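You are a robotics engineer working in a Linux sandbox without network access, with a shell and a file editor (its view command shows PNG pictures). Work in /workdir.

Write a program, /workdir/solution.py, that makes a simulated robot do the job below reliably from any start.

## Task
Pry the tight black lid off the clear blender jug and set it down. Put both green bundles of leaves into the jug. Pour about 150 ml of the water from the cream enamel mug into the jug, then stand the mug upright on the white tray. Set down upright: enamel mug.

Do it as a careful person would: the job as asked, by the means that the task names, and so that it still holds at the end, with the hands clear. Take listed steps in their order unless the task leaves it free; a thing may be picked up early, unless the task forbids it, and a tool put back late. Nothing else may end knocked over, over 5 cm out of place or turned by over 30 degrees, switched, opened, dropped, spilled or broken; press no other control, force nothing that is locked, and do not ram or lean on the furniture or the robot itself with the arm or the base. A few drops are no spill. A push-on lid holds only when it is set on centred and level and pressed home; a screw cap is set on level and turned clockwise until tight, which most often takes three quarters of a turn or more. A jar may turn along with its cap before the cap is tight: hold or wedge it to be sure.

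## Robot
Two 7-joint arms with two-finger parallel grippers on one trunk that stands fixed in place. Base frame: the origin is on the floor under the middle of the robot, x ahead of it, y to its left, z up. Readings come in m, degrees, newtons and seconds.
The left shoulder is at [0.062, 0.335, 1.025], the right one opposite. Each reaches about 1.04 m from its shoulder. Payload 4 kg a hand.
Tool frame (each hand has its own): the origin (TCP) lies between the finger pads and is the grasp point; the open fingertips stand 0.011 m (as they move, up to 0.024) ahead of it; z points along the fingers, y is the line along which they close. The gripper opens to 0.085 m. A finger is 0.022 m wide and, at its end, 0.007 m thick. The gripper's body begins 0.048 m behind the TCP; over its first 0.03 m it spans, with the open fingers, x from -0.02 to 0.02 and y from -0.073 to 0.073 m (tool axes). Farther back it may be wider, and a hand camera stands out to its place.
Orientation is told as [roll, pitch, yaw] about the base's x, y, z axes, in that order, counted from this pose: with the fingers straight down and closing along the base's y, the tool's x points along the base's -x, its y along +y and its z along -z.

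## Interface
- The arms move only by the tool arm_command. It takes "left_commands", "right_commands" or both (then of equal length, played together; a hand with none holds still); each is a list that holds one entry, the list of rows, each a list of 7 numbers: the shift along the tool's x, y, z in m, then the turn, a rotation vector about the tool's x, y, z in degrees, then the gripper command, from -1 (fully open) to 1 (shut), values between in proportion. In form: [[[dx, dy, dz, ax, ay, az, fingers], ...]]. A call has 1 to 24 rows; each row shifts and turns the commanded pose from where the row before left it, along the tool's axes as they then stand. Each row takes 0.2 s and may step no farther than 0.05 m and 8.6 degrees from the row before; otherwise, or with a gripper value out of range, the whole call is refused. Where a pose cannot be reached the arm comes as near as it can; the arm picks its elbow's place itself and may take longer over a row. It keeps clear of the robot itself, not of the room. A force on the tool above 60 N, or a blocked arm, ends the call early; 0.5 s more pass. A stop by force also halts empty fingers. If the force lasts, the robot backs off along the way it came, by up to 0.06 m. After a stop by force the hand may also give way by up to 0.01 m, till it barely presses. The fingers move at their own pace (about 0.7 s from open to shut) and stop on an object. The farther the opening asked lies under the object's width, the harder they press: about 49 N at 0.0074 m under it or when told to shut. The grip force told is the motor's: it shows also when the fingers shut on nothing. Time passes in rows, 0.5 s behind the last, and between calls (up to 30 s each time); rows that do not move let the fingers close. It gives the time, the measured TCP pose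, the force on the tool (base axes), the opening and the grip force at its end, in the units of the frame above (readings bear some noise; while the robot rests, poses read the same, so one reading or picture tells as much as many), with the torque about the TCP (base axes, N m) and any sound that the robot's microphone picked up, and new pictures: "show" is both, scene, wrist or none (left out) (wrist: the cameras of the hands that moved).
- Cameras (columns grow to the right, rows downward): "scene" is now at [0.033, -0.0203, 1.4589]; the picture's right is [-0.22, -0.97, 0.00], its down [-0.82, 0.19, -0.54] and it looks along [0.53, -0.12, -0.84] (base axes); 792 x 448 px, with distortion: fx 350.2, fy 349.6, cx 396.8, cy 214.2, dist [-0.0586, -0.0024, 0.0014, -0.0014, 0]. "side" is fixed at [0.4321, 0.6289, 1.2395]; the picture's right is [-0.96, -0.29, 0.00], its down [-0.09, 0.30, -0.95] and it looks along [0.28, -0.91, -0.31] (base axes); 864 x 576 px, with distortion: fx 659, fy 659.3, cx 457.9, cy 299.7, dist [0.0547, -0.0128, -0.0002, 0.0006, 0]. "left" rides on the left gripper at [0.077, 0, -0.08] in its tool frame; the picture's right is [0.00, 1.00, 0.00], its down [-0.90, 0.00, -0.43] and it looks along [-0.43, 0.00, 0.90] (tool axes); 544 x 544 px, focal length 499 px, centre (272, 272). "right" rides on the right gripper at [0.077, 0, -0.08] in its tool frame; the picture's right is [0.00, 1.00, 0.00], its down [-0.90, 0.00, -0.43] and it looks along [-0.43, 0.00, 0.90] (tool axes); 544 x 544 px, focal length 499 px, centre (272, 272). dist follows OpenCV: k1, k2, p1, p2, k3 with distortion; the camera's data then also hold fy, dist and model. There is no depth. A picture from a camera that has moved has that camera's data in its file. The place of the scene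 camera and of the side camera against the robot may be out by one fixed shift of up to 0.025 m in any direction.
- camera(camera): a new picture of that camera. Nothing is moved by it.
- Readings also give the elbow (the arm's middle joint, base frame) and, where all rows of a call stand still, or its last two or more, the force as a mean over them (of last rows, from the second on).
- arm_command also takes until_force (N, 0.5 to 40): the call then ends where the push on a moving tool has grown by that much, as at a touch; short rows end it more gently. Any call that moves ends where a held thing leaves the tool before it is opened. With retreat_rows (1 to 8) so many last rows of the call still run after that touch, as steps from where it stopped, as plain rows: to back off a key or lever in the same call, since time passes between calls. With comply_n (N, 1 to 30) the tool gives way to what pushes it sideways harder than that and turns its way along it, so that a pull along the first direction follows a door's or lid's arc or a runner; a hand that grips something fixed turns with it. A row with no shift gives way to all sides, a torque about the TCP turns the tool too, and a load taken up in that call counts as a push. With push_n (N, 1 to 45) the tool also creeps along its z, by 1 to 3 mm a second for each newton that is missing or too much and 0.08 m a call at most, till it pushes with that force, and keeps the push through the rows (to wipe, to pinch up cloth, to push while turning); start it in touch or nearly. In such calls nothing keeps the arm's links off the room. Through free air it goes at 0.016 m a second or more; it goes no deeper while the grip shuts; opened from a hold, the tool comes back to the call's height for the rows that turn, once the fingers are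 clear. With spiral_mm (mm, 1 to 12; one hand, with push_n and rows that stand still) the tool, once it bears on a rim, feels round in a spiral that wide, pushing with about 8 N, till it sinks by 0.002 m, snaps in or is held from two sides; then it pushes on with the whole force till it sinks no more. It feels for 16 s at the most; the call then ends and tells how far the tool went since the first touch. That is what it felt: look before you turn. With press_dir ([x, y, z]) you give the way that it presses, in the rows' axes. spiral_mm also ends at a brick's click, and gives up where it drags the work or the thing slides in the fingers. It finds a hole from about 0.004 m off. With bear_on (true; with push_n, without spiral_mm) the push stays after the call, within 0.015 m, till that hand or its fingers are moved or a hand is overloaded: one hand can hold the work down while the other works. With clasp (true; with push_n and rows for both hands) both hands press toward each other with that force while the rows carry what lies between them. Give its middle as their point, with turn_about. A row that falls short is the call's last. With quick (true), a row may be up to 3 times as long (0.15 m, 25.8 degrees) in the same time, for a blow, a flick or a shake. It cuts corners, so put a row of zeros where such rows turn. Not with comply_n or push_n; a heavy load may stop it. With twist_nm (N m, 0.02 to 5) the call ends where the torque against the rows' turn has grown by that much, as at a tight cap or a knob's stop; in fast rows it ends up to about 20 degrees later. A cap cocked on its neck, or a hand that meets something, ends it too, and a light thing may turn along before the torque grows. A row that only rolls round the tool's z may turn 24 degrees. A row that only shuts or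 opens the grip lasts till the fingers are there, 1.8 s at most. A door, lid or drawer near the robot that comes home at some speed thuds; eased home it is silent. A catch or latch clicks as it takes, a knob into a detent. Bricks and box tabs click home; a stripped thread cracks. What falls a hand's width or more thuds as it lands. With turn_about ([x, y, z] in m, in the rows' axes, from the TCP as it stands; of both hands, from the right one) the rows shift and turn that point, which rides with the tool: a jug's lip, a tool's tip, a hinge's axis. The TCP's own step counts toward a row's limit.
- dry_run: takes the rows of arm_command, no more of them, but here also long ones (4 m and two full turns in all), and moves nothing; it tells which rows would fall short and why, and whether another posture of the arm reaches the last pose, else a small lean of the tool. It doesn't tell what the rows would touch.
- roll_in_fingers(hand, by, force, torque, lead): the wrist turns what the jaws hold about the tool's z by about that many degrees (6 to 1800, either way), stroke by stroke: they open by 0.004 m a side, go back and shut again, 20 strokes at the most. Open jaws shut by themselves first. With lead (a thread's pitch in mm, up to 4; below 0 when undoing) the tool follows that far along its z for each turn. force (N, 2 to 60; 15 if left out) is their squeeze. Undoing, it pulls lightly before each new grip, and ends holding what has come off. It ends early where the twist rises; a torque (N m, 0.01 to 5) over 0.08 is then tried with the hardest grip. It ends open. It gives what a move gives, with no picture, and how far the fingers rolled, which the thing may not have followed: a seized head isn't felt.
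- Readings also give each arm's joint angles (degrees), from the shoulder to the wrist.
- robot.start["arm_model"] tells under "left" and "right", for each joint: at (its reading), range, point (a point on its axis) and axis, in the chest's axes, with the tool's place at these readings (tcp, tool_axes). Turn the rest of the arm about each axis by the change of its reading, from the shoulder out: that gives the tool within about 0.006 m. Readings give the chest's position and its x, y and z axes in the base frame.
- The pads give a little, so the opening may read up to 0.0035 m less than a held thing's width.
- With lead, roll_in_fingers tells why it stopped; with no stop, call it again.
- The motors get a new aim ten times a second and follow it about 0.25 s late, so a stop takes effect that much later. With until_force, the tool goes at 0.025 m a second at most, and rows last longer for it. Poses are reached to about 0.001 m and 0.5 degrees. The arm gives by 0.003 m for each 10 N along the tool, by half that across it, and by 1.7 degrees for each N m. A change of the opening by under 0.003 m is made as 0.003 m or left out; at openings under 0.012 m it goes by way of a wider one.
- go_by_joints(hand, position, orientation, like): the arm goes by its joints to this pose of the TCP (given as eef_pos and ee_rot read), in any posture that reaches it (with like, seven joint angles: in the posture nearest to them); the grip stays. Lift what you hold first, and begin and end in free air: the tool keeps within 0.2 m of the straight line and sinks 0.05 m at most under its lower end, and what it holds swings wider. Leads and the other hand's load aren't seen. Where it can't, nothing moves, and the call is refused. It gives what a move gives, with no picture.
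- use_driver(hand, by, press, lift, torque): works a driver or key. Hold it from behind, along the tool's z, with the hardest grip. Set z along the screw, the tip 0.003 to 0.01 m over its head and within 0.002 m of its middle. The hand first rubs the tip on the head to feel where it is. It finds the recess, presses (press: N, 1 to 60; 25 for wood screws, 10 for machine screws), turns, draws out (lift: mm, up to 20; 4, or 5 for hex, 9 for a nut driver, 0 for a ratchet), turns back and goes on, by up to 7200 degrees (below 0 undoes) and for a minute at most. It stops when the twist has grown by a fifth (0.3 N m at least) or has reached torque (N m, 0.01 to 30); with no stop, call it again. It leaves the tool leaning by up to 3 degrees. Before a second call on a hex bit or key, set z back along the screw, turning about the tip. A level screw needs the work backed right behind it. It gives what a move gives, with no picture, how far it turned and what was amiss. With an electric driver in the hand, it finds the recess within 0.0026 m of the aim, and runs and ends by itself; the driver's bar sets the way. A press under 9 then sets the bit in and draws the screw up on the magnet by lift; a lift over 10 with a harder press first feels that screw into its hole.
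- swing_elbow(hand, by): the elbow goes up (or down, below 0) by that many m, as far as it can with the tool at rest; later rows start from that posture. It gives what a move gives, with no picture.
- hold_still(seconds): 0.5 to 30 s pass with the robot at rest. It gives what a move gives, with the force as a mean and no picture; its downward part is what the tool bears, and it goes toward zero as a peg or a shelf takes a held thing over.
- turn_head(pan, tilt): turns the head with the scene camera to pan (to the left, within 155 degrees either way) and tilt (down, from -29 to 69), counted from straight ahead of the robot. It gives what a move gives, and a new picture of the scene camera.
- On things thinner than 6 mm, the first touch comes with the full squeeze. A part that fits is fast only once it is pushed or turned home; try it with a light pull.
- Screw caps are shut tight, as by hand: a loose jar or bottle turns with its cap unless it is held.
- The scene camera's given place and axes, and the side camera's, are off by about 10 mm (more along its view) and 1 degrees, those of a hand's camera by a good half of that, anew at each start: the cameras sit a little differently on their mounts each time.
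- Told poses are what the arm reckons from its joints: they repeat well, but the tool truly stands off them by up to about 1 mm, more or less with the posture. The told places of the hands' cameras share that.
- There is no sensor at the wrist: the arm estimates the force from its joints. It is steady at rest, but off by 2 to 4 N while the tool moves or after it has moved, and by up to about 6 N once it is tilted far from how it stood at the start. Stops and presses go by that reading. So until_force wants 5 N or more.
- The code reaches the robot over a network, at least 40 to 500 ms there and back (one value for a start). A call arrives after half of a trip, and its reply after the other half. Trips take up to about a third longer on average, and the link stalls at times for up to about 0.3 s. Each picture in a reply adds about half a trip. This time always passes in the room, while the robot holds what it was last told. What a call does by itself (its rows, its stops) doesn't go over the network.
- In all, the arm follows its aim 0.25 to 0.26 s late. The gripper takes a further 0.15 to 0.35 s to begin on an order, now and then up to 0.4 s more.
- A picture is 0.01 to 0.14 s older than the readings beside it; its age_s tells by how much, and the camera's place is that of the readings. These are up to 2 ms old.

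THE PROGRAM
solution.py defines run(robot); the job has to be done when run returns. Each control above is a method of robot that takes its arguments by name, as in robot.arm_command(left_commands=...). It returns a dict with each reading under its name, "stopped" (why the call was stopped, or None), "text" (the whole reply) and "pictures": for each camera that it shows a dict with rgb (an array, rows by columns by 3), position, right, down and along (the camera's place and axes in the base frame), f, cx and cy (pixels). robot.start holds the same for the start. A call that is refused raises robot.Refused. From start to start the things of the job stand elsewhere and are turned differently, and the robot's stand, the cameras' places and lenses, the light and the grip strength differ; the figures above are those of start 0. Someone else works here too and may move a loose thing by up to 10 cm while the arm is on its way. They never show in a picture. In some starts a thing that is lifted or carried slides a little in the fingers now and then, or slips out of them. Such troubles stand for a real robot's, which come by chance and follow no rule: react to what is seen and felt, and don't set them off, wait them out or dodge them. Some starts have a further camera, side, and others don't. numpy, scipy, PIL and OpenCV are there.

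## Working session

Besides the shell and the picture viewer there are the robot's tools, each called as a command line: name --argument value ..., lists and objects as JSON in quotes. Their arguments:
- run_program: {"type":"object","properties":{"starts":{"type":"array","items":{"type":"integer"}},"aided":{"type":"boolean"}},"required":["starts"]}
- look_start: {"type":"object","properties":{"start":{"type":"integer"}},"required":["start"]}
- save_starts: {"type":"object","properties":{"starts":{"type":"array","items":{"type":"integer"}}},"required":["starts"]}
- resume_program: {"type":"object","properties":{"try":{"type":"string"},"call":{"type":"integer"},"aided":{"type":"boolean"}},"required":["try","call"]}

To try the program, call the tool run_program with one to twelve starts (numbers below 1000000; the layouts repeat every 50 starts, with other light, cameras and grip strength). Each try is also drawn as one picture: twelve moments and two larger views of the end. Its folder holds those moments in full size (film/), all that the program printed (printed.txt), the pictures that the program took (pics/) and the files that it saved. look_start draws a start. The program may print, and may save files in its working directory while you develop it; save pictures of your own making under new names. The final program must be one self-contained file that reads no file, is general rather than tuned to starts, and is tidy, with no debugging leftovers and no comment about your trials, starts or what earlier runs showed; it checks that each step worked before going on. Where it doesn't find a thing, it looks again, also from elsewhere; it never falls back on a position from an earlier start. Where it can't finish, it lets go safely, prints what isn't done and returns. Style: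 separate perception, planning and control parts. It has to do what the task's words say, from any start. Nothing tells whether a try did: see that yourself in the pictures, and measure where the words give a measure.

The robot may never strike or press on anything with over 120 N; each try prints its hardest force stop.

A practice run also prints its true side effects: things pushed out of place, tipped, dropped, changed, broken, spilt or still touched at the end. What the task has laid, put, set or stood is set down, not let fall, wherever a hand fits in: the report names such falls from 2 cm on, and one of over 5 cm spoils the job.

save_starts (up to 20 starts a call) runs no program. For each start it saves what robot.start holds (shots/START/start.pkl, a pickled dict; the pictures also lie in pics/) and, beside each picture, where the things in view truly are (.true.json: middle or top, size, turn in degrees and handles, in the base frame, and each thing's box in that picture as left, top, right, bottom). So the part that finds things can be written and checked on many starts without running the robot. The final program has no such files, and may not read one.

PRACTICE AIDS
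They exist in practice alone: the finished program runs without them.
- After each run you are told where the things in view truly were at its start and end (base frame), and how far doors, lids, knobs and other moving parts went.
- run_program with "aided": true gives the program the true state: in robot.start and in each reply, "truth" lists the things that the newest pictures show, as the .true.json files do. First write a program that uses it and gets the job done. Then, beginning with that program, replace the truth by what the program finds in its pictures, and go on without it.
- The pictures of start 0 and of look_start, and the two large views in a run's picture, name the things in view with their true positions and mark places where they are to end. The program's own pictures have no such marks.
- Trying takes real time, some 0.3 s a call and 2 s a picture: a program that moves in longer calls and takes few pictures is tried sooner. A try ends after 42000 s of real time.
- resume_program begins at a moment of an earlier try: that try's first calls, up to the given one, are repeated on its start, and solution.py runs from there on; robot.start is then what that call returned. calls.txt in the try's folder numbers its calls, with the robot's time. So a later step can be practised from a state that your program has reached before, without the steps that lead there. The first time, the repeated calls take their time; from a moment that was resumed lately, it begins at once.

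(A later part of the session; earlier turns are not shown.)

```bash
cd /workdir && cat src/e_task.py
```

```text
# ======================================================================================
# Planning: the world's model, grips and paths
# ======================================================================================

BODY = [Box.between([-0.25, -0.5, 0], [0.25, 0.5, 0.77]),
        Rod(np.array([-0.03, 0, 0.7]), np.array([-0.03, 0, 1.5]), 0.09)]
KNOB_OPENING, HANDLE_OPENING, BUNDLE_OPENING, RIM_OPENING = 0.062, 0.042, 0.055, 0.02
BUNDLE_GRIP = 0.024            # from the bundle's middle to the grip
LIP_PAST_AXIS = 0.018          # so that what runs back along the mug's wall drips into the jug too
STEEPEST_POUR = 85.0


def handle_solids(vessel, pose):
    return [Rod(*transform(pose, np.array(bar)), vessel.bar_r) for bar in vessel.bars]


def wall_solid(vessel, pose):
    half = vessel.wall / 2
    profile = np.array([(vessel.foot_r, 0), (vessel.rim_r, vessel.height)]) + (-half, pose[2, 3] - half)
    return Lathe(pose[:2, 3], Rod(*profile, half))


def core_solid(vessel, pose):
    return Rod(*transform(pose, np.outer([0.04, vessel.height - 0.045], UP)), vessel.foot_r)


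def lid_solids(pose):
    z = pose[2, 3]
    return [Lathe(pose[:2, 3], Rod(np.array([0, z + 0.005]), np.array([LID_R - 0.005, z + 0.003]), 0.005)),
            Rod(*transform(pose, np.outer([0.012, 0.022], UP)), KNOB_R)]


def bundle_solid(pose):
    ends = np.outer([-1, 1], [BUNDLE_LENGTH / 2 - 0.022, 0, 0])
    return Rod(*transform(pose, ends), BUNDLE_R - 0.003)


def ring_of_balls(radius, z, size, count):
    centres = circle(radius - size, z, np.arange(count) * 360 / count)
    return np.column_stack([centres, np.full(count, size)])


def vessel_balls(vessel):
    levels = np.linspace(0.008, vessel.height - 0.008, round(vessel.height / 0.035) + 1)
    radii = np.interp(levels, [0, vessel.height], [vessel.foot_r, vessel.rim_r]) + 0.001
    rings = [ring_of_balls(radius, z, min(z, vessel.height - z, 0.025), 14 if z in levels[[0, -1]] else 7)
             for radius, z in zip(radii, levels)]
    handle = [(*point, vessel.bar_r + 0.001) for bar in vessel.bars for point in np.linspace(*bar, 4)[1:]]
    return np.vstack([*rings, handle])


JUG_BALLS, MUG_BALLS = vessel_balls(JUG), vessel_balls(MUG)
LID_BALLS = np.vstack([ring_of_balls(LID_R + 0.002, 0.008, 0.008, 20), ring_of_balls(0.035, 0.012, 0.012, 5)])
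BUNDLE_BALLS = np.array([(x, 0, 0, BUNDLE_R) for x in np.linspace(-0.056, 0.056, 6)])


@dataclass
class World:
    """What is known of the room, and the poses of the things that no hand holds."""
    front: float = 0.5
    oven_side: float = -0.44
    surveyed: bool = False
    tray: np.ndarray = None
    box: np.ndarray = None
    jug: np.ndarray = None
    mug: np.ndarray = None
    lid: np.ndarray = None     # once it lies apart from the jug
    lid_on: bool = True
    bundles: list = field(default_factory=list)
    leaves: np.ndarray = field(default_factory=lambda: np.zeros((0, 3)))     # in the jug's frame

    @property
    def seated_lid(self):
        return shifted(self.jug, JUG.height * UP)

    @property
    def low_leaves(self):
        return self.leaves[self.leaves[:, 2] < LONE_BUNDLE_TOP]

    def solids(self, *without):
        return [solid for name, solids in self.parts().items() if not name.startswith(without)
                for solid in solids]

    def parts(self):
        front, side, wall = self.front, self.oven_side, self.front + COUNTER_DEPTH
        parts = {
            "counter": [Box.between([front, -2, 0], [2, 2, COUNTER_Z]),
                        Box.between([front - 0.045, -2, 0], [2, 2, COUNTER_Z - 0.04])],
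            "wall": [Box.between([wall - 0.022, -2, 0], [2, 2, 3]),
                     Box.between([wall - 0.06, side, 0], [2, side + 0.3, 0.95])],
            "oven": [Box.between([front + OVEN_FRONT, -2, 0], [2, side, 1.26]),
                     Box.between([front + 0.03, -2, 1.1], [2, side - 0.02, 1.17])]}
        if not self.surveyed:
            parts["unknown"] = [Box.between([front, -2, 0], [2, 2, 0.99])]
        if self.tray is not None:
            corners = transform(self.tray, np.array([(1, 1, 0), (1, -1, 0), (-1, -1, 0), (-1, 1, 0)])
                                * [*TRAY_HALF - 0.004, 0] + 0.008 * UP)
            parts["tray"] = [Box(self.tray, np.array([*TRAY_HALF, 0]))] + [
                Rod(corners[index - 1], corners[index], 0.004) for index in range(4)]
        if self.box is not None:
            parts["box"] = [Box(self.box, np.array([*BOX_HALF, BOX_TOP_Z - COUNTER_Z]))]
        for name, vessel, pose in (("jug", JUG, self.jug), ("mug", MUG, self.mug)):
            if pose is not None:
                parts[f"{name} wall"] = [wall_solid(vessel, pose)]
                parts[f"{name} inside"] = [core_solid(vessel, pose)]
                parts[f"{name} handle"] = handle_solids(vessel, pose)
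        if self.jug is not None and self.lid_on:
            parts["jug lid"] = lid_solids(self.seated_lid)
        if self.jug is not None and len(self.low_leaves):
            leaves = self.low_leaves if self.bundles else self.leaves
            parts["jug leaves"] = [Cloud(transform(self.jug, leaves), 0.003)]
        if self.lid is not None:
            parts["lid"] = lid_solids(self.lid)
        parts["bundles"] = [bundle_solid(pose) for pose in self.bundles]
        return parts

    def inside_tray(self, points):
        """How far points lie within the tray's outline; below zero outside it."""
        return -Box(self.tray, np.array([*TRAY_HALF, 1])).distance(np.atleast_2d(points))

    def on_surface(self, point):
        return at_height(point, TRAY_FLOOR_Z if self.inside_tray(at_height(point, 1)) > 0 else COUNTER_Z)

    def settled(self, pose):
        """A pose as it would be if the thing stood on the surface under it."""
        return standing_pose(self.on_surface(pose[:3, 3]), azimuth_of(pose[:3, 0]))

    def level_spots(self, radius):
        """Points where a foot of this radius stands wholly on the counter or on the tray."""
        spots = grid(self.front + np.arange(radius + 0.02, COUNTER_DEPTH - radius - 0.04, 0.015),
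                     np.arange(self.oven_side + radius + 0.02, 0.4, 0.015), [COUNTER_Z])
        inside = self.inside_tray(spots)
        spots[inside > 0, 2] = TRAY_FLOOR_Z
        cords = ((spots[:, 0] + radius > self.front + COUNTER_DEPTH - 0.11)
                 & (spots[:, 1] - radius < self.oven_side + 0.25))
        return spots[((inside > radius + 0.025) | (inside < -radius - 0.012)) & ~cords]

    def room_for(self, balls, poses, *without):
        """Clearance of a thing at each of the poses from all but what it stands on."""
        return clearance_along(poses[:, None], balls, self.solids("counter", "tray", *without))


def grip_at(point, axes, width, depth):
    """The tool's pose that has the point between its pads, depth behind the fingertips."""
    return make_pose(point - (fingertip_reach(width) - depth) * axes[:, 2], axes)


def approach(grips, distance):
    """Options that come along the fingers to each of the grips."""
    return [replace(grip, keys=[backed_off(grip.keys[0], distance), *grip.keys]) for grip in grips]


def look_options(target, distances, dips, azimuth=None):
    """Poses that put the target in the middle of the hand's picture; the first values are best."""
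    options = []
    for distance, dip, toward in itertools.product(distances, dips, range(-90, 91, 15)):
        axes = tool_axes(toward, dip - CAMERA_DIP + 4)
        eye = target - distance * heading(toward, dip)
        cost = abs(dip - dips[0]) / 30 + 5 * abs(distance - distances[0])
        options.append(Option([make_pose(eye - axes @ CAMERA_PLACE, axes)],
                              cost + (0 if azimuth is None else abs(toward - azimuth) / 60)))
    return options


def knob_grips(lid):
    grips = []
    for azimuth, dip in itertools.product(range(-120, 121, 15), (62, 75, 88, 50, 40)):
        depth = (0.015 - 0.011 * np.cos(np.radians(dip))) / np.sin(np.radians(dip))
        pose = grip_at(lid[:3, 3] + (LID_PLATE + 0.018) * UP, tool_axes(azimuth, dip), 2 * KNOB_R, depth)
        grips.append(Option([pose], max(62 - dip, 0) / 40))
    return grips


def lid_lifts(lid):
    """Take the lid by its knob and raise it."""
    return [replace(grip, keys=[*grip.keys, shifted(grip.keys[1], 0.05 * UP)])
            for grip in approach(knob_grips(lid), 0.07)]


def handle_grips(jug):
    grips, inward = [], azimuth_of(jug[:3, 0]) + 180
    for swing, dip, z in itertools.product(range(-90, 91, 15), (20, 35, 10), (0.09, 0.11)):
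        bar = transform(jug, np.array([(JUG.handle_r, 0, z)]))[0]
        pose = grip_at(bar, tool_axes(inward + swing, dip), 2 * JUG.bar_r, 0.015)
        grips.append(Option([pose], (swing / 90) ** 2 + abs(dip - 20) / 50 + 5 * (z - 0.09)))
    return grips


def rim_grips(jug):
    """Pinches on the jug's wall from above, leaning as the wall does."""
    grips, lean = [], np.degrees(np.arctan2(JUG.rim_r - JUG.foot_r, JUG.height))
    for azimuth, side, dip in itertools.product(range(-135, 136, 15), (-90, 90), (85, 70, 58, 46)):
        outward = heading(azimuth + side)
        axes = turn(np.cross(UP, outward), lean) @ tool_axes(azimuth, dip)
        point = jug[:3, 3] + (JUG.rim_r - 0.002) * outward + (JUG.height - 0.008) * UP
        grips.append(Option([grip_at(point, axes, JUG.wall, 0.012)], (85 - dip) / 80))
    return grips


def mug_grips(mug):
    """Grips across the mug's body, as deep as the palm allows, reached from the side."""
    grips = []
    for azimuth, dip in itertools.product(range(-120, 91, 8), (15, 30, 45, 60, 75)):
        under_rim = (0.045 - MUG.rim_r * np.cos(np.radians(dip))) / np.sin(np.radians(dip))
        pose = grip_at(mug[:3, 3] + (MUG.height - under_rim) * UP, tool_axes(azimuth, dip), 0.079, 0.011)
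        for slope in {dip, 15}:
            hover = shifted(pose, -0.085 * heading(azimuth, slope))
            grips.append(Option([hover, pose], (dip - 15) / 60 + (slope - 15) / 100))
    return grips


def bundle_grips(bundle):
    """Grips across a bundle, a little off its middle, with the camera on either side.

    Each option's detail is the bundle's pose in the tool's frame, with x to its longer end."""
    grips, fingertips = [], hand_balls(2 * BUNDLE_R)
    fingertips = fingertips[fingertips[:, 2] > 0]
    for end, flip, roll, dip in itertools.product((0, 180), (0, 180), (0, -10, 10, -20, 20, -30, 30),
                                                  (60, 45, 75, 90, 33)):
        azimuth = azimuth_of(bundle[:3, 0]) + end
        rolled = turn(heading(azimuth), roll)
        pose = grip_at(bundle[:3, 3] - BUNDLE_GRIP * heading(azimuth),
                       rolled @ tool_axes(azimuth, dip) @ turn(UP, flip), 2 * BUNDLE_R, 0.017)
        lowest = (transform(pose, fingertips[:, :3])[:, 2] - fingertips[:, 3]).min()
        too_low = max(bundle[2, 3] - BUNDLE_R + 0.003 - lowest, 0)
        pose = shifted(pose, too_low / rolled[2, 2] * rolled[:, 2])
        held = np.linalg.inv(pose) @ make_pose(bundle[:3, 3], rolled @ turn(UP, azimuth))
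        hover = shifted(backed_off(pose, 0.045), 0.05 * rolled[:, 2])
        grips.append(Option([hover, pose], (roll / 20) ** 2 + abs(dip - 52) / 60, held))
    return grips


def fitting_grips(world, bundle):
    """Those grips whose fingers miss the other bundle; the detail is (bundle, held pose)."""
    grips = bundle_grips(bundle)
    room = clearance_along(densify(np.array([grip.keys for grip in grips]), 0.012, 8),
                           hand_balls(BUNDLE_OPENING),
                           [bundle_solid(pose) for pose in world.bundles if pose is not bundle])
    return [Option(grip.keys, grip.cost + 0.7 * shortfall(gap, 0.006), (bundle, grip.detail))
            for grip, gap in zip(grips, room) if gap > -0.006]


def free_side(world):
    """The direction from the jug's axis to where the leaves in it leave the most room."""
    azimuths, depths = np.arange(0, 360, 10), np.linspace(0, 0.06, 4)
    spots = circle(0.025, JUG.height - depths[:, None], azimuths)
    room = cKDTree(world.low_leaves).query(spots)[0].sum(axis=0)
    return world.jug[:3, :3] @ heading(azimuths[np.argmax(room)])


def insertion_options(world, held):
    """Ways to lower a held bundle into the jug, longer end first.

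    It is leant on the wall: the first on the far one, the second across from the first."""
    options, side = [], free_side(world) if len(world.low_leaves) else None
    for azimuth, top_z in itertools.product(range(-120, 121, 15), np.arange(0.01, 0.11, 0.008)):
        outward, entry = (heading(azimuth), 0.008) if side is None else (side, 0.02)
        hanging = np.column_stack([-UP, heading(azimuth - 90), -heading(azimuth)])
        mouth = make_pose(world.jug[:3, 3] + JUG.height * UP, turn(np.cross(UP, outward), 3) @ hanging)
        above = shifted(mouth, entry * outward + (BUNDLE_LENGTH / 2 + 0.02) * UP)
        deep = shifted(mouth, 0.022 * outward + (top_z - BUNDLE_LENGTH / 2) * UP)
        options.append(Option([pose @ np.linalg.inv(held) for pose in (above, deep)], 25 * top_z))
    return options


def jug_paths(world, target):
    """Low ways for the jug to a target, as (cost, key poses), that keep clear of the rest.

    A thing that the jug all but touches at either end may be passed as closely as that."""
    source, solids = world.jug, world.solids("jug", "counter", "tray")
    change = wrap(azimuth_of(target[:3, 0]) - azimuth_of(source[:3, 0]))
    grace = [max(0.002 - clearance_along(np.array([source, target]), JUG_BALLS, [solid]), 0)
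             for solid in solids]
    paths = []
    for lift, share, aside in itertools.product((0.008, 0.024, 0.06), (0.5, 0, 1), (0, 0.05)):
        z = max(source[2, 3], target[2, 3]) + lift
        middle = at_height(source[:3, 3] + target[:3, 3], 2 * z) / 2 + [0, aside, 0]
        keys = [make_pose(at_height(source[:3, 3], z), source[:3, :3]),
                make_pose(middle, turn(UP, share * change) @ source[:3, :3]),
                make_pose(at_height(target[:3, 3], z), target[:3, :3])]
        way = densify(np.array(keys), 0.015, 8)
        room = min(clearance_along(way, JUG_BALLS, world.parts()["tray"]) - 0.003,
                   *(clearance_along(way, JUG_BALLS, [solid]) + extra for solid, extra in zip(solids, grace)))
        if room > 0:
            paths.append((10 * lift + 6 * aside + shortfall(room, 0.01) + 0.1 * (share != 0.5),
                          [source, *keys, target]))
    return sorted(paths, key=lambda path: path[0])[:2]


def carry_options(world, grips, opening, target):
    """Take the jug by one of the grips, carry it to the target, and draw back."""
    grips = approach(grips, 0.07)
    room = clearance_along(densify(np.array([grip.keys for grip in grips]), 0.008, 8), hand_balls(opening),
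                           world.solids("jug wall", "jug inside", "jug lid"))
    options = []
    for (cost, path), index in itertools.product(jug_paths(world, target), np.flatnonzero(room > 0)):
        hover, grip = grips[index].keys
        keys = [pose @ np.linalg.inv(world.jug) @ grip for pose in path]
        options.append(Option([hover, *keys, backed_off(keys[-1], 0.07)],
                              cost + grips[index].cost + 2 * shortfall(room[index], 0.01), target))
    return options


def near_home(home):
    """Poses that count as the jug's own place, the nearest first."""
    return [make_pose(home[:3, 3] + offset, turn(UP, change) @ home[:3, :3])
            for offset in ([0, 0.004, 0], [-0.008, 0.015, 0]) for change in (0, -15, 15)]


def work_places(world, shoulder):
    """Poses for the jug within easy reach of this shoulder, the likeliest first."""
    here, yaw = world.jug[:3, 3], azimuth_of(world.jug[:3, 0])
    places = []
    for spot, change in itertools.product([here, *world.level_spots(JUG.foot_r)[::2]], range(-120, 121, 20)):
        reach, travel = distance_2d(spot, shoulder), distance_2d(spot, here)
        facing = wrap(yaw + change - azimuth_of(shoulder - spot))
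        if reach < 0.9 and abs(facing) < 110 and travel < 0.45:
            places.append((8 * max(reach - 0.78, 0) + (facing / 75) ** 2 + (change / 110) ** 2 + 2 * travel
                           + 0.8 * (spot[2] > here[2]) + 0.7 * bool(travel or change),
                           standing_pose(spot, yaw + change)))
    poses = np.array([pose for _, pose in places]).reshape(-1, 4, 4)
    room = world.room_for(JUG_BALLS, poses, "jug")
    cost = np.array([cost for cost, _ in places]) + shortfall(room, 0.05)
    chosen = []
    for index in np.argsort(cost):
        apart = (distance + angle / 700 for distance, angle in (separation(poses[index], pose) for pose in chosen))
        if (room[index] > 0.01 or np.allclose(poses[index], world.jug)) and all(gap > 0.04 for gap in apart):
            chosen.append(poses[index])
            yield poses[index]


def placing_options(start, held, places, carry_z, turns):
    """Carry a thing upright to just over one of the places, given as (cost, point).

    The last key is where the hand draws back to."""
    thing, options = start @ held, []
    raised = make_pose(at_height(thing[:3, 3], max(thing[2, 3], carry_z)), thing[:3, :3])
    for (cost, point), change in itertools.product(places, turns):
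        over = standing_pose(at_height(point, raised[2, 3]), azimuth_of(thing[:3, 0]) + change)
        low = make_pose(point + 0.012 * UP, over[:3, :3])
        keys = [pose @ np.linalg.inv(held) for pose in (raised, over, low)]
        options.append(Option([start, *keys, backed_off(keys[-1], 0.07)], cost + abs(change) / 150, point))
    return options


def off_the_way(world, home, spots):
    """How far spots are from the ground that the jug covers, now and on its way home."""
    return Rod(world.jug[:3, 3], home[:3, 3] + 1e-6, JUG.rim_r).distance(spots)


def lid_places(world, home):
    """Free spots for the lid, out of the jug's way, and off the tray if possible."""
    spots = world.level_spots(LID_R - 0.01)
    room = world.room_for(LID_BALLS, np.array([make_pose(spot) for spot in spots]), "lid")
    way = off_the_way(world, home, spots) - LID_R
    cost = (shortfall(room, 0.04) + 2 * shortfall(way, 0.05) + 2 * (spots[:, 2] > COUNTER_Z)
            + 2 * np.linalg.norm(spots - world.jug[:3, 3], axis=1)
            + 3 * np.clip(spots[:, 1] - world.jug[1, 3], 0, 1))
    return [(cost[index], spots[index]) for index in np.argsort(cost) if min(room[index], way[index]) > 0.008]


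def lies_well(world, home):
    """Whether the lid lies on one of the free spots."""
    return any(np.linalg.norm(spot - world.lid[:3, 3]) < 0.012 for _, spot in lid_places(world, home))


def mug_places(world, home):
    """Spots on the tray: well inside it, well over the counter and out of the jug's way first."""
    spots = world.level_spots(MUG.rim_r)
    spots = spots[spots[:, 2] > COUNTER_Z]
    cost = (2 * shortfall(world.inside_tray(spots), 0.1) + 2 * shortfall(spots[:, 0] - world.front, 0.14)
            + 3 * shortfall(off_the_way(world, home, spots), 0.16) + 0.5 * np.abs(spots[:, 1] - 0.3))
    return list(zip(cost, spots))


def water_kept(tilt):
    """Millilitres that the mug can hold at this tilt."""
    radius = MUG.rim_r - MUG.wall
    from_lip = (np.arange(200) + 0.5) * radius / 100
    depth = np.clip(MUG.height - MUG_FLOOR - from_lip * np.tan(np.radians(tilt)), 0, None)
    return 1e6 * np.sum(depth * 2 * np.sqrt(from_lip * (2 * radius - from_lip))) * radius / 100


def tilt_keeping(millilitres):
    millilitres = np.clip(millilitres, water_kept(STEEPEST_POUR), water_kept(0))
    return brentq(lambda tilt: water_kept(tilt) - millilitres, 0, STEEPEST_POUR)


@dataclass
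class Pour:
    """Tipping the mug toward an azimuth, with its lip kept close over a point of the jug's mouth."""
    point: np.ndarray
    azimuth: float
    mug_yaw: float
    held: np.ndarray

    def tool_pose(self, tilt):
        toward = heading(self.azimuth)
        tipping = turn(np.cross(UP, toward), tilt)
        drop = min(MUG.height * np.cos(np.radians(tilt)), 0.04 / np.tan(np.radians(max(tilt, 1))))
        foot = self.point + drop * UP - tipping @ (MUG.rim_r * toward + MUG.height * UP)
        return make_pose(foot, tipping @ turn(UP, self.mug_yaw)) @ np.linalg.inv(self.held)


def pour_options(jug, start, held, tilt):
    """Carry the mug from the tool's pose start to over the jug and tip it by tilt.

    It is best tipped away from the fingers, since they lead water astray."""
    mug, options = start @ held, []
    pointing = azimuth_of(np.cross(UP, start[:3, 1]))
    handle = azimuth_of(mug[:3, 0]) - pointing
    for azimuth, lip, height in itertools.product(range(-105, 31, 15), (0, 25, -25, 45, -45, 65, -65, 90, -90),
                                                  (0.004, 0.012, 0.02, 0.032, 0.045, 0.06, 0.08)):
        aim = LIP_PAST_AXIS * heading(azimuth + lip) + 0.01 * (lip / 90) ** 2 * heading(azimuth)
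        pour = Pour(jug[:3, 3] + aim + (JUG.height + height) * UP, azimuth + lip, azimuth + handle, held)
        keys = [pour.tool_pose(angle) for angle in (0, 25, 50, max(tilt, 51))]
        raised = make_pose(at_height(start[:3, 3], max(start[2, 3], keys[0][2, 3])), start[:3, :3])
        if abs(wrap(lip - handle)) > 50:
            options.append(Option([start, raised, *keys], 30 * height + (lip / 90) ** 2, pour))
    return options
```

```bash
cd /workdir && cat src/h_job.py
```

```text
# ======================================================================================
# The job
# ======================================================================================

class Job(Workspace):
    """The steps of the job. Each starts from what is seen and held, so it can be tried again."""

    def __init__(self, robot):
        super().__init__(robot)
        self.moved_from = None         # where the jug stood, once the robot has moved it
        self.loaded = 0                # bundles in the jug
        self.water_at_start = None

    @property
    def home(self):
        return self.world.jug if self.moved_from is None else self.moved_from

    def survey(self):
        for hand in (self.right, self.left):
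            self.calibrate(hand)
        self.locate_room()
        self.locate_mug()
        self.locate_tray()
        self.locate_bundles()

    @staticmethod
    def confirm(name, found, expected, tolerance=0.012):
        """How far a thing is seen off its expected place, if that is little enough to go on."""
        if found is None or distance_2d(found, expected) > tolerance:
            raise Failed(f"the {name} is not where it was")
        return at_height(found - expected, 0)

    def confirm_jug(self, hand):
        near = self.world.jug[:3, 3]
        return self.confirm("jug", self.sight_jug(hand.view(), near, 0.03), near)

    def confirm_watched_jug(self):
        if self.watcher:
            foot = self.watch[2]
            self.confirm("jug", self.sight_jug(self.watcher.view(), foot, 0.03), foot, 0.007)

    # ---- moving the jug ----

    def carry_plans(self, world, targets, others=()):
        grips, opening = ((knob_grips(world.seated_lid), KNOB_OPENING) if world.lid_on
                          else (rim_grips(world.jug), RIM_OPENING))
        solids = world.solids("jug") + BODY + list(others)
        for target in targets:
            yield from search(self.right.arm, self.right.joints, carry_options(world, grips, opening, target),
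                              hand_balls(opening), solids)

    def carry_jug(self, targets):
        """Carry the jug low over the counter: by the knob while the lid is on, else by the rim."""
        hand, world = self.right, self.world
        opening, width = (KNOB_OPENING, 2 * KNOB_R) if world.lid_on else (RIM_OPENING, JUG.wall)
        self.park(self.left)
        hand.set_opening(KNOB_OPENING)
        plan = self.travel(hand, self.carry_plans(world, targets, self.other_arm(hand)), "the jug")
        hover, grip, raised, *onward, _, _ = plan.keys
        offset = self.confirm_jug(hand)
        world.jug, hand.way_out = shifted(world.jug, offset), hover
        hand.set_opening(opening)
        hand.move(shifted(hover, offset))
        hand.feel_way(shifted(grip, offset))
        hand.shut_on("jug", world.jug, width)
        self.moved_from = self.home
        self.link.sounds.clear()
        try:
            for key in (shifted(raised, offset), *onward):
                hand.move(key, step=0.008, turn_step=4)
                if world.lid_on and self.link.heard("pop"):
                    break
        finally:
            world.jug = world.settled(hand.pose @ hand.held)
            popped = world.lid_on and self.link.heard("pop")
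            if not popped and hand.grips_something:
                hand.lower_to_touch((hand.aim @ hand.held)[2, 3] - world.jug[2, 3])
            hand.way_out = backed_off(hand.pose, 0.07)
        if popped:
            return self.lift_lid()
        hand.let_go(opening)
        self.locate_jug()

    def workable(self, place):
        """Whether all that is left to do can be done with the jug here, and it can go home."""
        world = replace(self.world, jug=place)
        opened = replace(world, lid_on=False)
        return bool((not world.lid_on or first(self.pry_plans(world)))
                    and (self.is_home(place) or first(self.carry_plans(opened, near_home(self.home))))
                    and (self.loaded == 2 or self.bundle_hand(opened))
                    and first(self.mug_plans(opened)))

    def bring_jug(self):
        """Move the jug to where the left hand can work on it, unless it stands there."""
        if self.workable(self.world.jug):
            return
        for place in itertools.islice(work_places(self.world, self.left.arm.shoulder), 40):
            if first(self.carry_plans(self.world, [place])) and self.workable(place):
                return self.carry_jug([place])
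        raise NoWay("there is no place to work on the jug")

    def is_home(self, pose):
        distance, angle = separation(pose, self.home)
        return distance < 0.025 and angle < 22

    def return_jug(self):
        if self.moved_from is None:
            return
        self.stand_aside(self.left)
        self.locate_jug()
        if not self.is_home(self.world.jug):
            self.carry_jug(near_home(self.home))
        if not self.is_home(self.world.jug):
            raise Failed("the jug is not back in its place")

    # ---- the lid ----

    def pry_plans(self, world):
        """Plans for the left hand on the jug's handle; their detail is some for the right on the knob."""
        left, right = self.left, self.right
        holds = search(left.arm, left.joints, approach(handle_grips(world.jug), 0.07),
                       hand_balls(HANDLE_OPENING), world.solids("jug handle") + BODY)
        for hold in itertools.islice(holds, 12):
            solids = world.solids("jug lid", "jug inside") + BODY + left.arm.solids(hold.last, HANDLE_OPENING)
            pulls = search(right.arm, right.joints, lid_lifts(world.seated_lid), hand_balls(KNOB_OPENING), solids)
            pulls = list(itertools.islice(pulls, 6))
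            if pulls:
                yield replace(hold, detail=pulls)

    def pry_lid(self):
        """Hold the jug down by its handle and work the lid off by its knob."""
        left, right, world = self.left, self.right, self.world
        if world.lid_on:
            self.stand_aside(left)
            self.locate_jug()
            self.bring_jug()
        if not world.lid_on:
            return
        self.stand_aside(right)
        left.set_opening(HANDLE_OPENING)
        right.set_opening(KNOB_OPENING)
        hold = self.travel(left, self.pry_plans(world), "the jug's handle")
        pull = self.travel(right, iter(hold.detail), "the lid")
        left.way_out, right.way_out = hold.keys[0], pull.keys[0]
        left.feel_way(shifted(hold.keys[1], self.confirm_jug(right)))
        left.shut_on("handle", world.jug, 2 * JUG.bar_r)
        offset = self.confirm_jug(right)
        world.jug = shifted(world.jug, offset)
        right.move(shifted(pull.keys[0], offset))
        right.feel_way(shifted(pull.keys[1], offset))
        right.shut_on("jug", world.jug, 2 * KNOB_R)
        if not right.pull_up(48):
            raise Failed("the lid did not come off")
        self.lift_lid()

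    def lift_lid(self):
        """Raise the lid that has come loose, and let go of the jug."""
        left, right, world = self.left, self.right, self.world
        world.lid_on, right.way_out = False, None
        right.load, right.held = "lid", shifted(right.held, JUG.height * right.held[:3, 2])
        rise = world.seated_lid[2, 3] + 0.03 - (right.aim @ right.held)[2, 3]
        right.move(shifted(right.aim, max(rise, 0.005) * UP), step=0.006)
        if left.load:
            left.let_go(HANDLE_OPENING)
            left.draw_back()

    def take_loose_lid(self):
        hand, world = self.right, self.world
        hand.set_opening(KNOB_OPENING)
        hover, grip, raised = self.reach(hand, lid_lifts(world.lid), "the lid", ("lid",)).keys
        place, clarity = find_lid(hand.view(), world.lid[:3, 3], (0.03, 0.03))
        offset = self.confirm("lid", place if clarity > 0.33 else None, world.lid[:3, 3])
        hand.way_out = hover
        hand.move(shifted(hover, offset))
        hand.feel_way(shifted(grip, offset))
        hand.shut_on("lid", shifted(world.lid, offset), 2 * KNOB_R)
        hand.way_out, world.lid = None, None
        hand.move(shifted(raised, offset), step=0.006)

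    def set_lid_down(self):
        hand, world = self.right, self.world
        if hand.load != "lid":
            self.stand_aside(self.left)
            with suppress(Missing):
                self.locate_lid()
                if not lies_well(world, self.home):
                    self.take_loose_lid()
        if hand.load == "lid":
            options = placing_options(hand.aim, hand.held, lid_places(world, self.home)[:150], 0,
                                      (0, -30, 30, -60, 60))
            plan = self.reach(hand, options, "a place for the lid", from_here=True)
            hand.move(*plan.keys[1:-1], step=0.015, turn_step=4)
            hand.lower_to_touch(0.012)
            world.lid, hand.way_out = make_pose(plan.detail), plan.keys[-1]
            hand.let_go(KNOB_OPENING)
            hand.draw_back()
            self.confirm("lid", find_lid(hand.view(), plan.detail, (0.03, 0.03))[0], plan.detail)
        self.watch_jug(hand)

    # ---- the bundles ----

    def bundle_plans(self, world, hand, others=()):
        """Plans for taking a bundle in a way that lets it be put into the jug."""
        options = [option for bundle in world.bundles for option in fitting_grips(world, bundle)]
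        insertable = {}
        for plan in search(hand.arm, hand.joints, options, hand_balls(BUNDLE_OPENING),
                           world.solids("bundles") + BODY + list(others)):
            held = plan.detail[1]
            slant = tuple(held[:3, 0].round(1))
            if slant not in insertable:
                insertable[slant] = first(self.insertion_plans(world, hand, held, others))
            if insertable[slant]:
                yield plan

    @staticmethod
    def insertion_plans(world, hand, held, others):
        return search(hand.arm, hand.joints, insertion_options(world, held), hand_balls(BUNDLE_OPENING),
                      world.solids("jug inside") + BODY + list(others))

    def bundle_hand(self, world):
        """The hand that can put a bundle into the jug, if either can."""
        return first(hand for hand in (self.left, self.right) if first(self.bundle_plans(world, hand)))

    def take_bundle(self, hand):
        world = self.world
        hand.set_opening(BUNDLE_OPENING)
        plan = self.travel(hand, self.bundle_plans(world, hand, self.other_arm(hand)), "a bundle")
        (bundle, held), (hover, grip) = plan.detail, plan.keys
        middle = bundle[:3, 3]
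        seen = [pose[:3, 3] for pose in self.sight_bundles(hand.view(), middle, (0.15, 0.15))]
        self.confirm("bundle", min(seen, key=lambda point: distance_2d(point, middle), default=None), middle)
        hand.way_out = hover
        hand.feel_way(grip)
        hand.close_gently(0.0495, 0.033)
        hand.tighten(SOFT_SQUEEZE)
        hand.take("bundle", hand.pose @ held)
        hand.way_out, world.bundles = None, [pose for pose in world.bundles if pose is not bundle]
        hand.move(shifted(grip, 0.03 * UP), step=0.006)
        hand.tighten(SLACK_SQUEEZE)
        hand.move(shifted(hover, 0.04 * UP), step=0.012)

    def insert_bundle(self, hand):
        plans = self.insertion_plans(self.world, hand, hand.held, self.other_arm(hand))
        above, deep = self.travel(hand, plans, "the jug's mouth").keys
        hand.tighten(SLACK_SQUEEZE)
        self.confirm_watched_jug()
        hand.way_out = above
        hand.move(deep, step=0.005, until_force=6)
        if above[2, 3] - hand.aim[2, 3] < 0.06:
            raise Failed("the bundle did not go in")
        hand.let_go(BUNDLE_OPENING)
        self.link.wait(0.5)
        hand.draw_back()

    def bundle_lies_about(self):
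        with suppress(Missing):
            self.locate_bundles()
            return True
        return False

    def load_bundle(self):
        world = self.world
        if not self.watcher:
            self.watch_jug(self.right)
        self.locate_bundles()
        self.bring_jug()
        hand = self.bundle_hand(world) or self.left
        self.watch_jug(self.other(hand))
        before = len(world.low_leaves)
        self.take_bundle(hand)
        self.insert_bundle(hand)
        self.watch = None
        self.watch_jug(self.right)
        if len(world.low_leaves) < before + 400 and (not self.loaded or self.bundle_lies_about()):
            raise Failed("the bundle is not in the jug")
        self.loaded += 1

    # ---- the water ----

    def mug_plans(self, world, others=()):
        """Plans for taking the mug in a way that lets it be poured from and stood on the tray."""
        arm, fingers = self.left.arm, hand_balls(FULL_OPENING)
        solids = world.solids("mug", "bundles") + BODY + list(others)
        for plan in itertools.islice(search(arm, self.left.joints, mug_grips(world.mug), fingers,
                                            solids + handle_solids(MUG, world.mug)), 12):
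            held, start = np.linalg.inv(plan.keys[1]) @ world.mug, shifted(plan.keys[1], 0.02 * UP)
            balls = np.vstack([fingers, carried(MUG_BALLS, held)])
            pour = first(search(arm, plan.last, pour_options(world.jug, start, held, 80), balls, solids, True))
            if pour and first(search(arm, pour.first, self.mug_placings(world, start, held), balls, solids, True)):
                yield plan

    def mug_placings(self, world, start, held):
        return placing_options(start, held, mug_places(world, self.home)[::2], 0.85, (0, 30, -30, 60, -60, 90))

    def take_mug(self):
        hand, world = self.left, self.world
        hand.set_opening(FULL_OPENING)
        hover, grip = self.travel(hand, self.mug_plans(world, self.other_arm(hand)), "the mug").keys
        hand.way_out = hover
        hand.settle(hover)
        foot, clarity = find_rim(hand.view(), MUG, world.mug[:3, 3], (0.03, 0.03))
        offset = self.confirm("mug", foot if clarity > 0.3 else None, world.mug[:3, 3])
        hand.move(shifted(hover, offset))
        hand.feel_way(shifted(grip, offset))
        hand.shut_on("mug", shifted(world.mug, offset), 0.078, 0.007)
        hand.way_out, world.mug = None, None
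        hand.move(shifted(hand.aim, 0.02 * UP), step=0.005)

    def measure_water(self):
        """Find how the mug sits in the fingers, and how much is in it."""
        hand = self.left
        self.link.wait(1.5)
        view = hand.view()
        mug, clarity = fit_held_mug(view, hand.pose @ hand.held)
        amount, contrast = find_water(view, mug)
        if clarity < 0.25 or contrast < 0.02:
            raise Failed("the water's level does not show")
        hand.held = np.linalg.inv(hand.pose) @ mug
        return amount

    def tip_mug(self, pour, amount, tilt):
        """Tip the mug briskly until the water is near its lip, then slowly; wait; and right it."""
        hand, brim = self.left, max(tilt_keeping(amount) - 8, 4)
        try:
            hand.move(*map(pour.tool_pose, [*np.arange(0, brim, 4), *np.arange(brim, tilt, 0.6), tilt]))
            self.link.wait(2.5)
        finally:
            tilt = np.degrees(np.arccos(np.clip((hand.pose @ hand.held)[2, 2], -1, 1)))
            hand.move(*map(pour.tool_pose, np.linspace(tilt, 0, 16)))

    def pour_water(self):
        """Pour in rounds, reading the level in the mug after each."""
        hand, world = self.left, self.world
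        self.watch_jug(self.right)
        self.locate_mug()
        self.bring_jug()
        self.watch_jug(self.right)
        self.take_mug()
        amount = self.measure_water()
        self.water_at_start = amount if self.water_at_start is None else self.water_at_start
        to_keep, lag = max(self.water_at_start - WATER_ML, 0), 3.0
        options = pour_options(world.jug, hand.aim, hand.held, tilt_keeping(to_keep) + lag + 2)
        plan = self.reach(hand, options, "pour", from_here=True)
        hand.move(*plan.keys[1:3], step=0.015, turn_step=3)
        amount = self.measure_water()
        for reserve in (20, 0, 0, 0):
            if amount < to_keep + 8:
                break
            self.confirm_watched_jug()
            tilt = tilt_keeping(to_keep + reserve) + lag
            self.tip_mug(replace(plan.detail, held=hand.held), amount, tilt)
            amount = self.measure_water()
            lag = np.clip(tilt - tilt_keeping(amount), -5, 10)
        print(f"Poured about {self.water_at_start - amount:.0f} ml.")

    def tray_has_moved(self):
        """Look at the tray with the free hand, and take over its place if that is a new one."""
        middle = self.world.tray[:3, 3]
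        with suppress(NoWay):
            tray = self.sight_tray(self.look(self.right, middle, (0.55, 0.62, 0.48), (45, 55, 38), 45), middle)
            if tray is not None and distance_2d(tray[:3, 3], middle) > 0.015:
                self.world.tray = tray
                return True
        return False

    def mug_is_on_tray(self):
        self.locate_mug()
        return self.world.inside_tray(self.world.mug[:3, 3]) > MUG.foot_r

    def stand_mug(self):
        hand, world = self.left, self.world
        if hand.load != "mug":
            self.locate_tray()
            if self.mug_is_on_tray():
                return
            self.take_mug()
        for _ in range(2):
            plan = self.reach(hand, self.mug_placings(world, hand.aim, hand.held), "the tray", from_here=True)
            hand.move(*plan.keys[1:3], step=0.015, turn_step=3)
            if not self.tray_has_moved():
                break
        hand.move(plan.keys[3], step=0.012)
        hand.lower_to_touch(0.012)
        world.mug, hand.way_out = world.settled(hand.pose @ hand.held), backed_off(hand.pose, 0.07)
        hand.let_go(FULL_OPENING)
        if not self.mug_is_on_tray():
            raise Failed("the mug is not on the tray")

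    # ---- when something goes wrong ----

    def put_back(self, hand):
        """Set what the hand holds down where it was taken from."""
        over = shifted(hand.origin, 0.05 * UP)
        hand.draw_back()
        if hand.load == "bundle":
            self.reach(hand, [Option([over])], "where it took the bundle")
        else:
            level = max(over[2, 3], hand.aim[2, 3])
            hand.move(*(make_pose(at_height(pose[:3, 3], level), pose[:3, :3]) for pose in (hand.aim, over)),
                      over, step=0.015, turn_step=3)
        hand.lower_to_touch(0.05)

    def empty_hand(self, hand):
        """Leave the hand empty and clear of things, and note where its load has got to."""
        world = self.world
        if hand.load in ("bundle", "mug", "lid") and hand.grips_something:
            with suppress(Slipped):
                self.put_back(hand)
        if hand.load in ("bundle", "mug", "lid"):
            pose = world.settled(hand.pose @ hand.held)
            if hand.load == "bundle":
                world.bundles = [shifted(pose, BUNDLE_R * UP), *world.bundles]
            else:
                setattr(world, hand.load, pose)
            if hand.way_out is None and hand.pose[2, 3] < 1.02:
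                hand.way_out = backed_off(hand.pose, 0.07)
        if hand.load or hand.grips_something:
            hand.let_go(hand.gap + (0.012 if hand.load == "bundle" else 0.022))
        hand.draw_back()

    def recover(self):
        self.watch = None
        self.link.wait(0.5)
        for hand in (self.right, self.left):
            for _ in range(2):
                with suppress(Failed):
                    self.empty_hand(hand)
                    break

    def attempt(self, step, tries=4):
        for setbacks in range(tries):
            self.setbacks = setbacks
            try:
                step()
                return True
            except Exception as trouble:
                print(f"{step.__name__}: {trouble}")
                self.recover()
        return False

    def clear_hands(self):
        for hand in (self.left, self.right):
            self.park(hand)


def run(robot):
    job = Job(robot)
    steps = [("find the things", job.survey),
             ("pry the lid off", job.pry_lid),
             ("set the lid down", job.set_lid_down),
             ("put the first bundle in", job.load_bundle),
             ("put the second bundle in", job.load_bundle),
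             ("pour the water", job.pour_water),
             ("stand the mug on the tray", job.stand_mug)]
    undone = [name for name, _ in itertools.dropwhile(lambda step: job.attempt(step[1]), steps)]
    undone += [name for name, step in (("put the jug back in its place", job.return_jug),
                                       ("take the hands clear", job.clear_hands)) if not job.attempt(step)]
    print("Not done: " + "; ".join(undone) if undone else "All done.")
```

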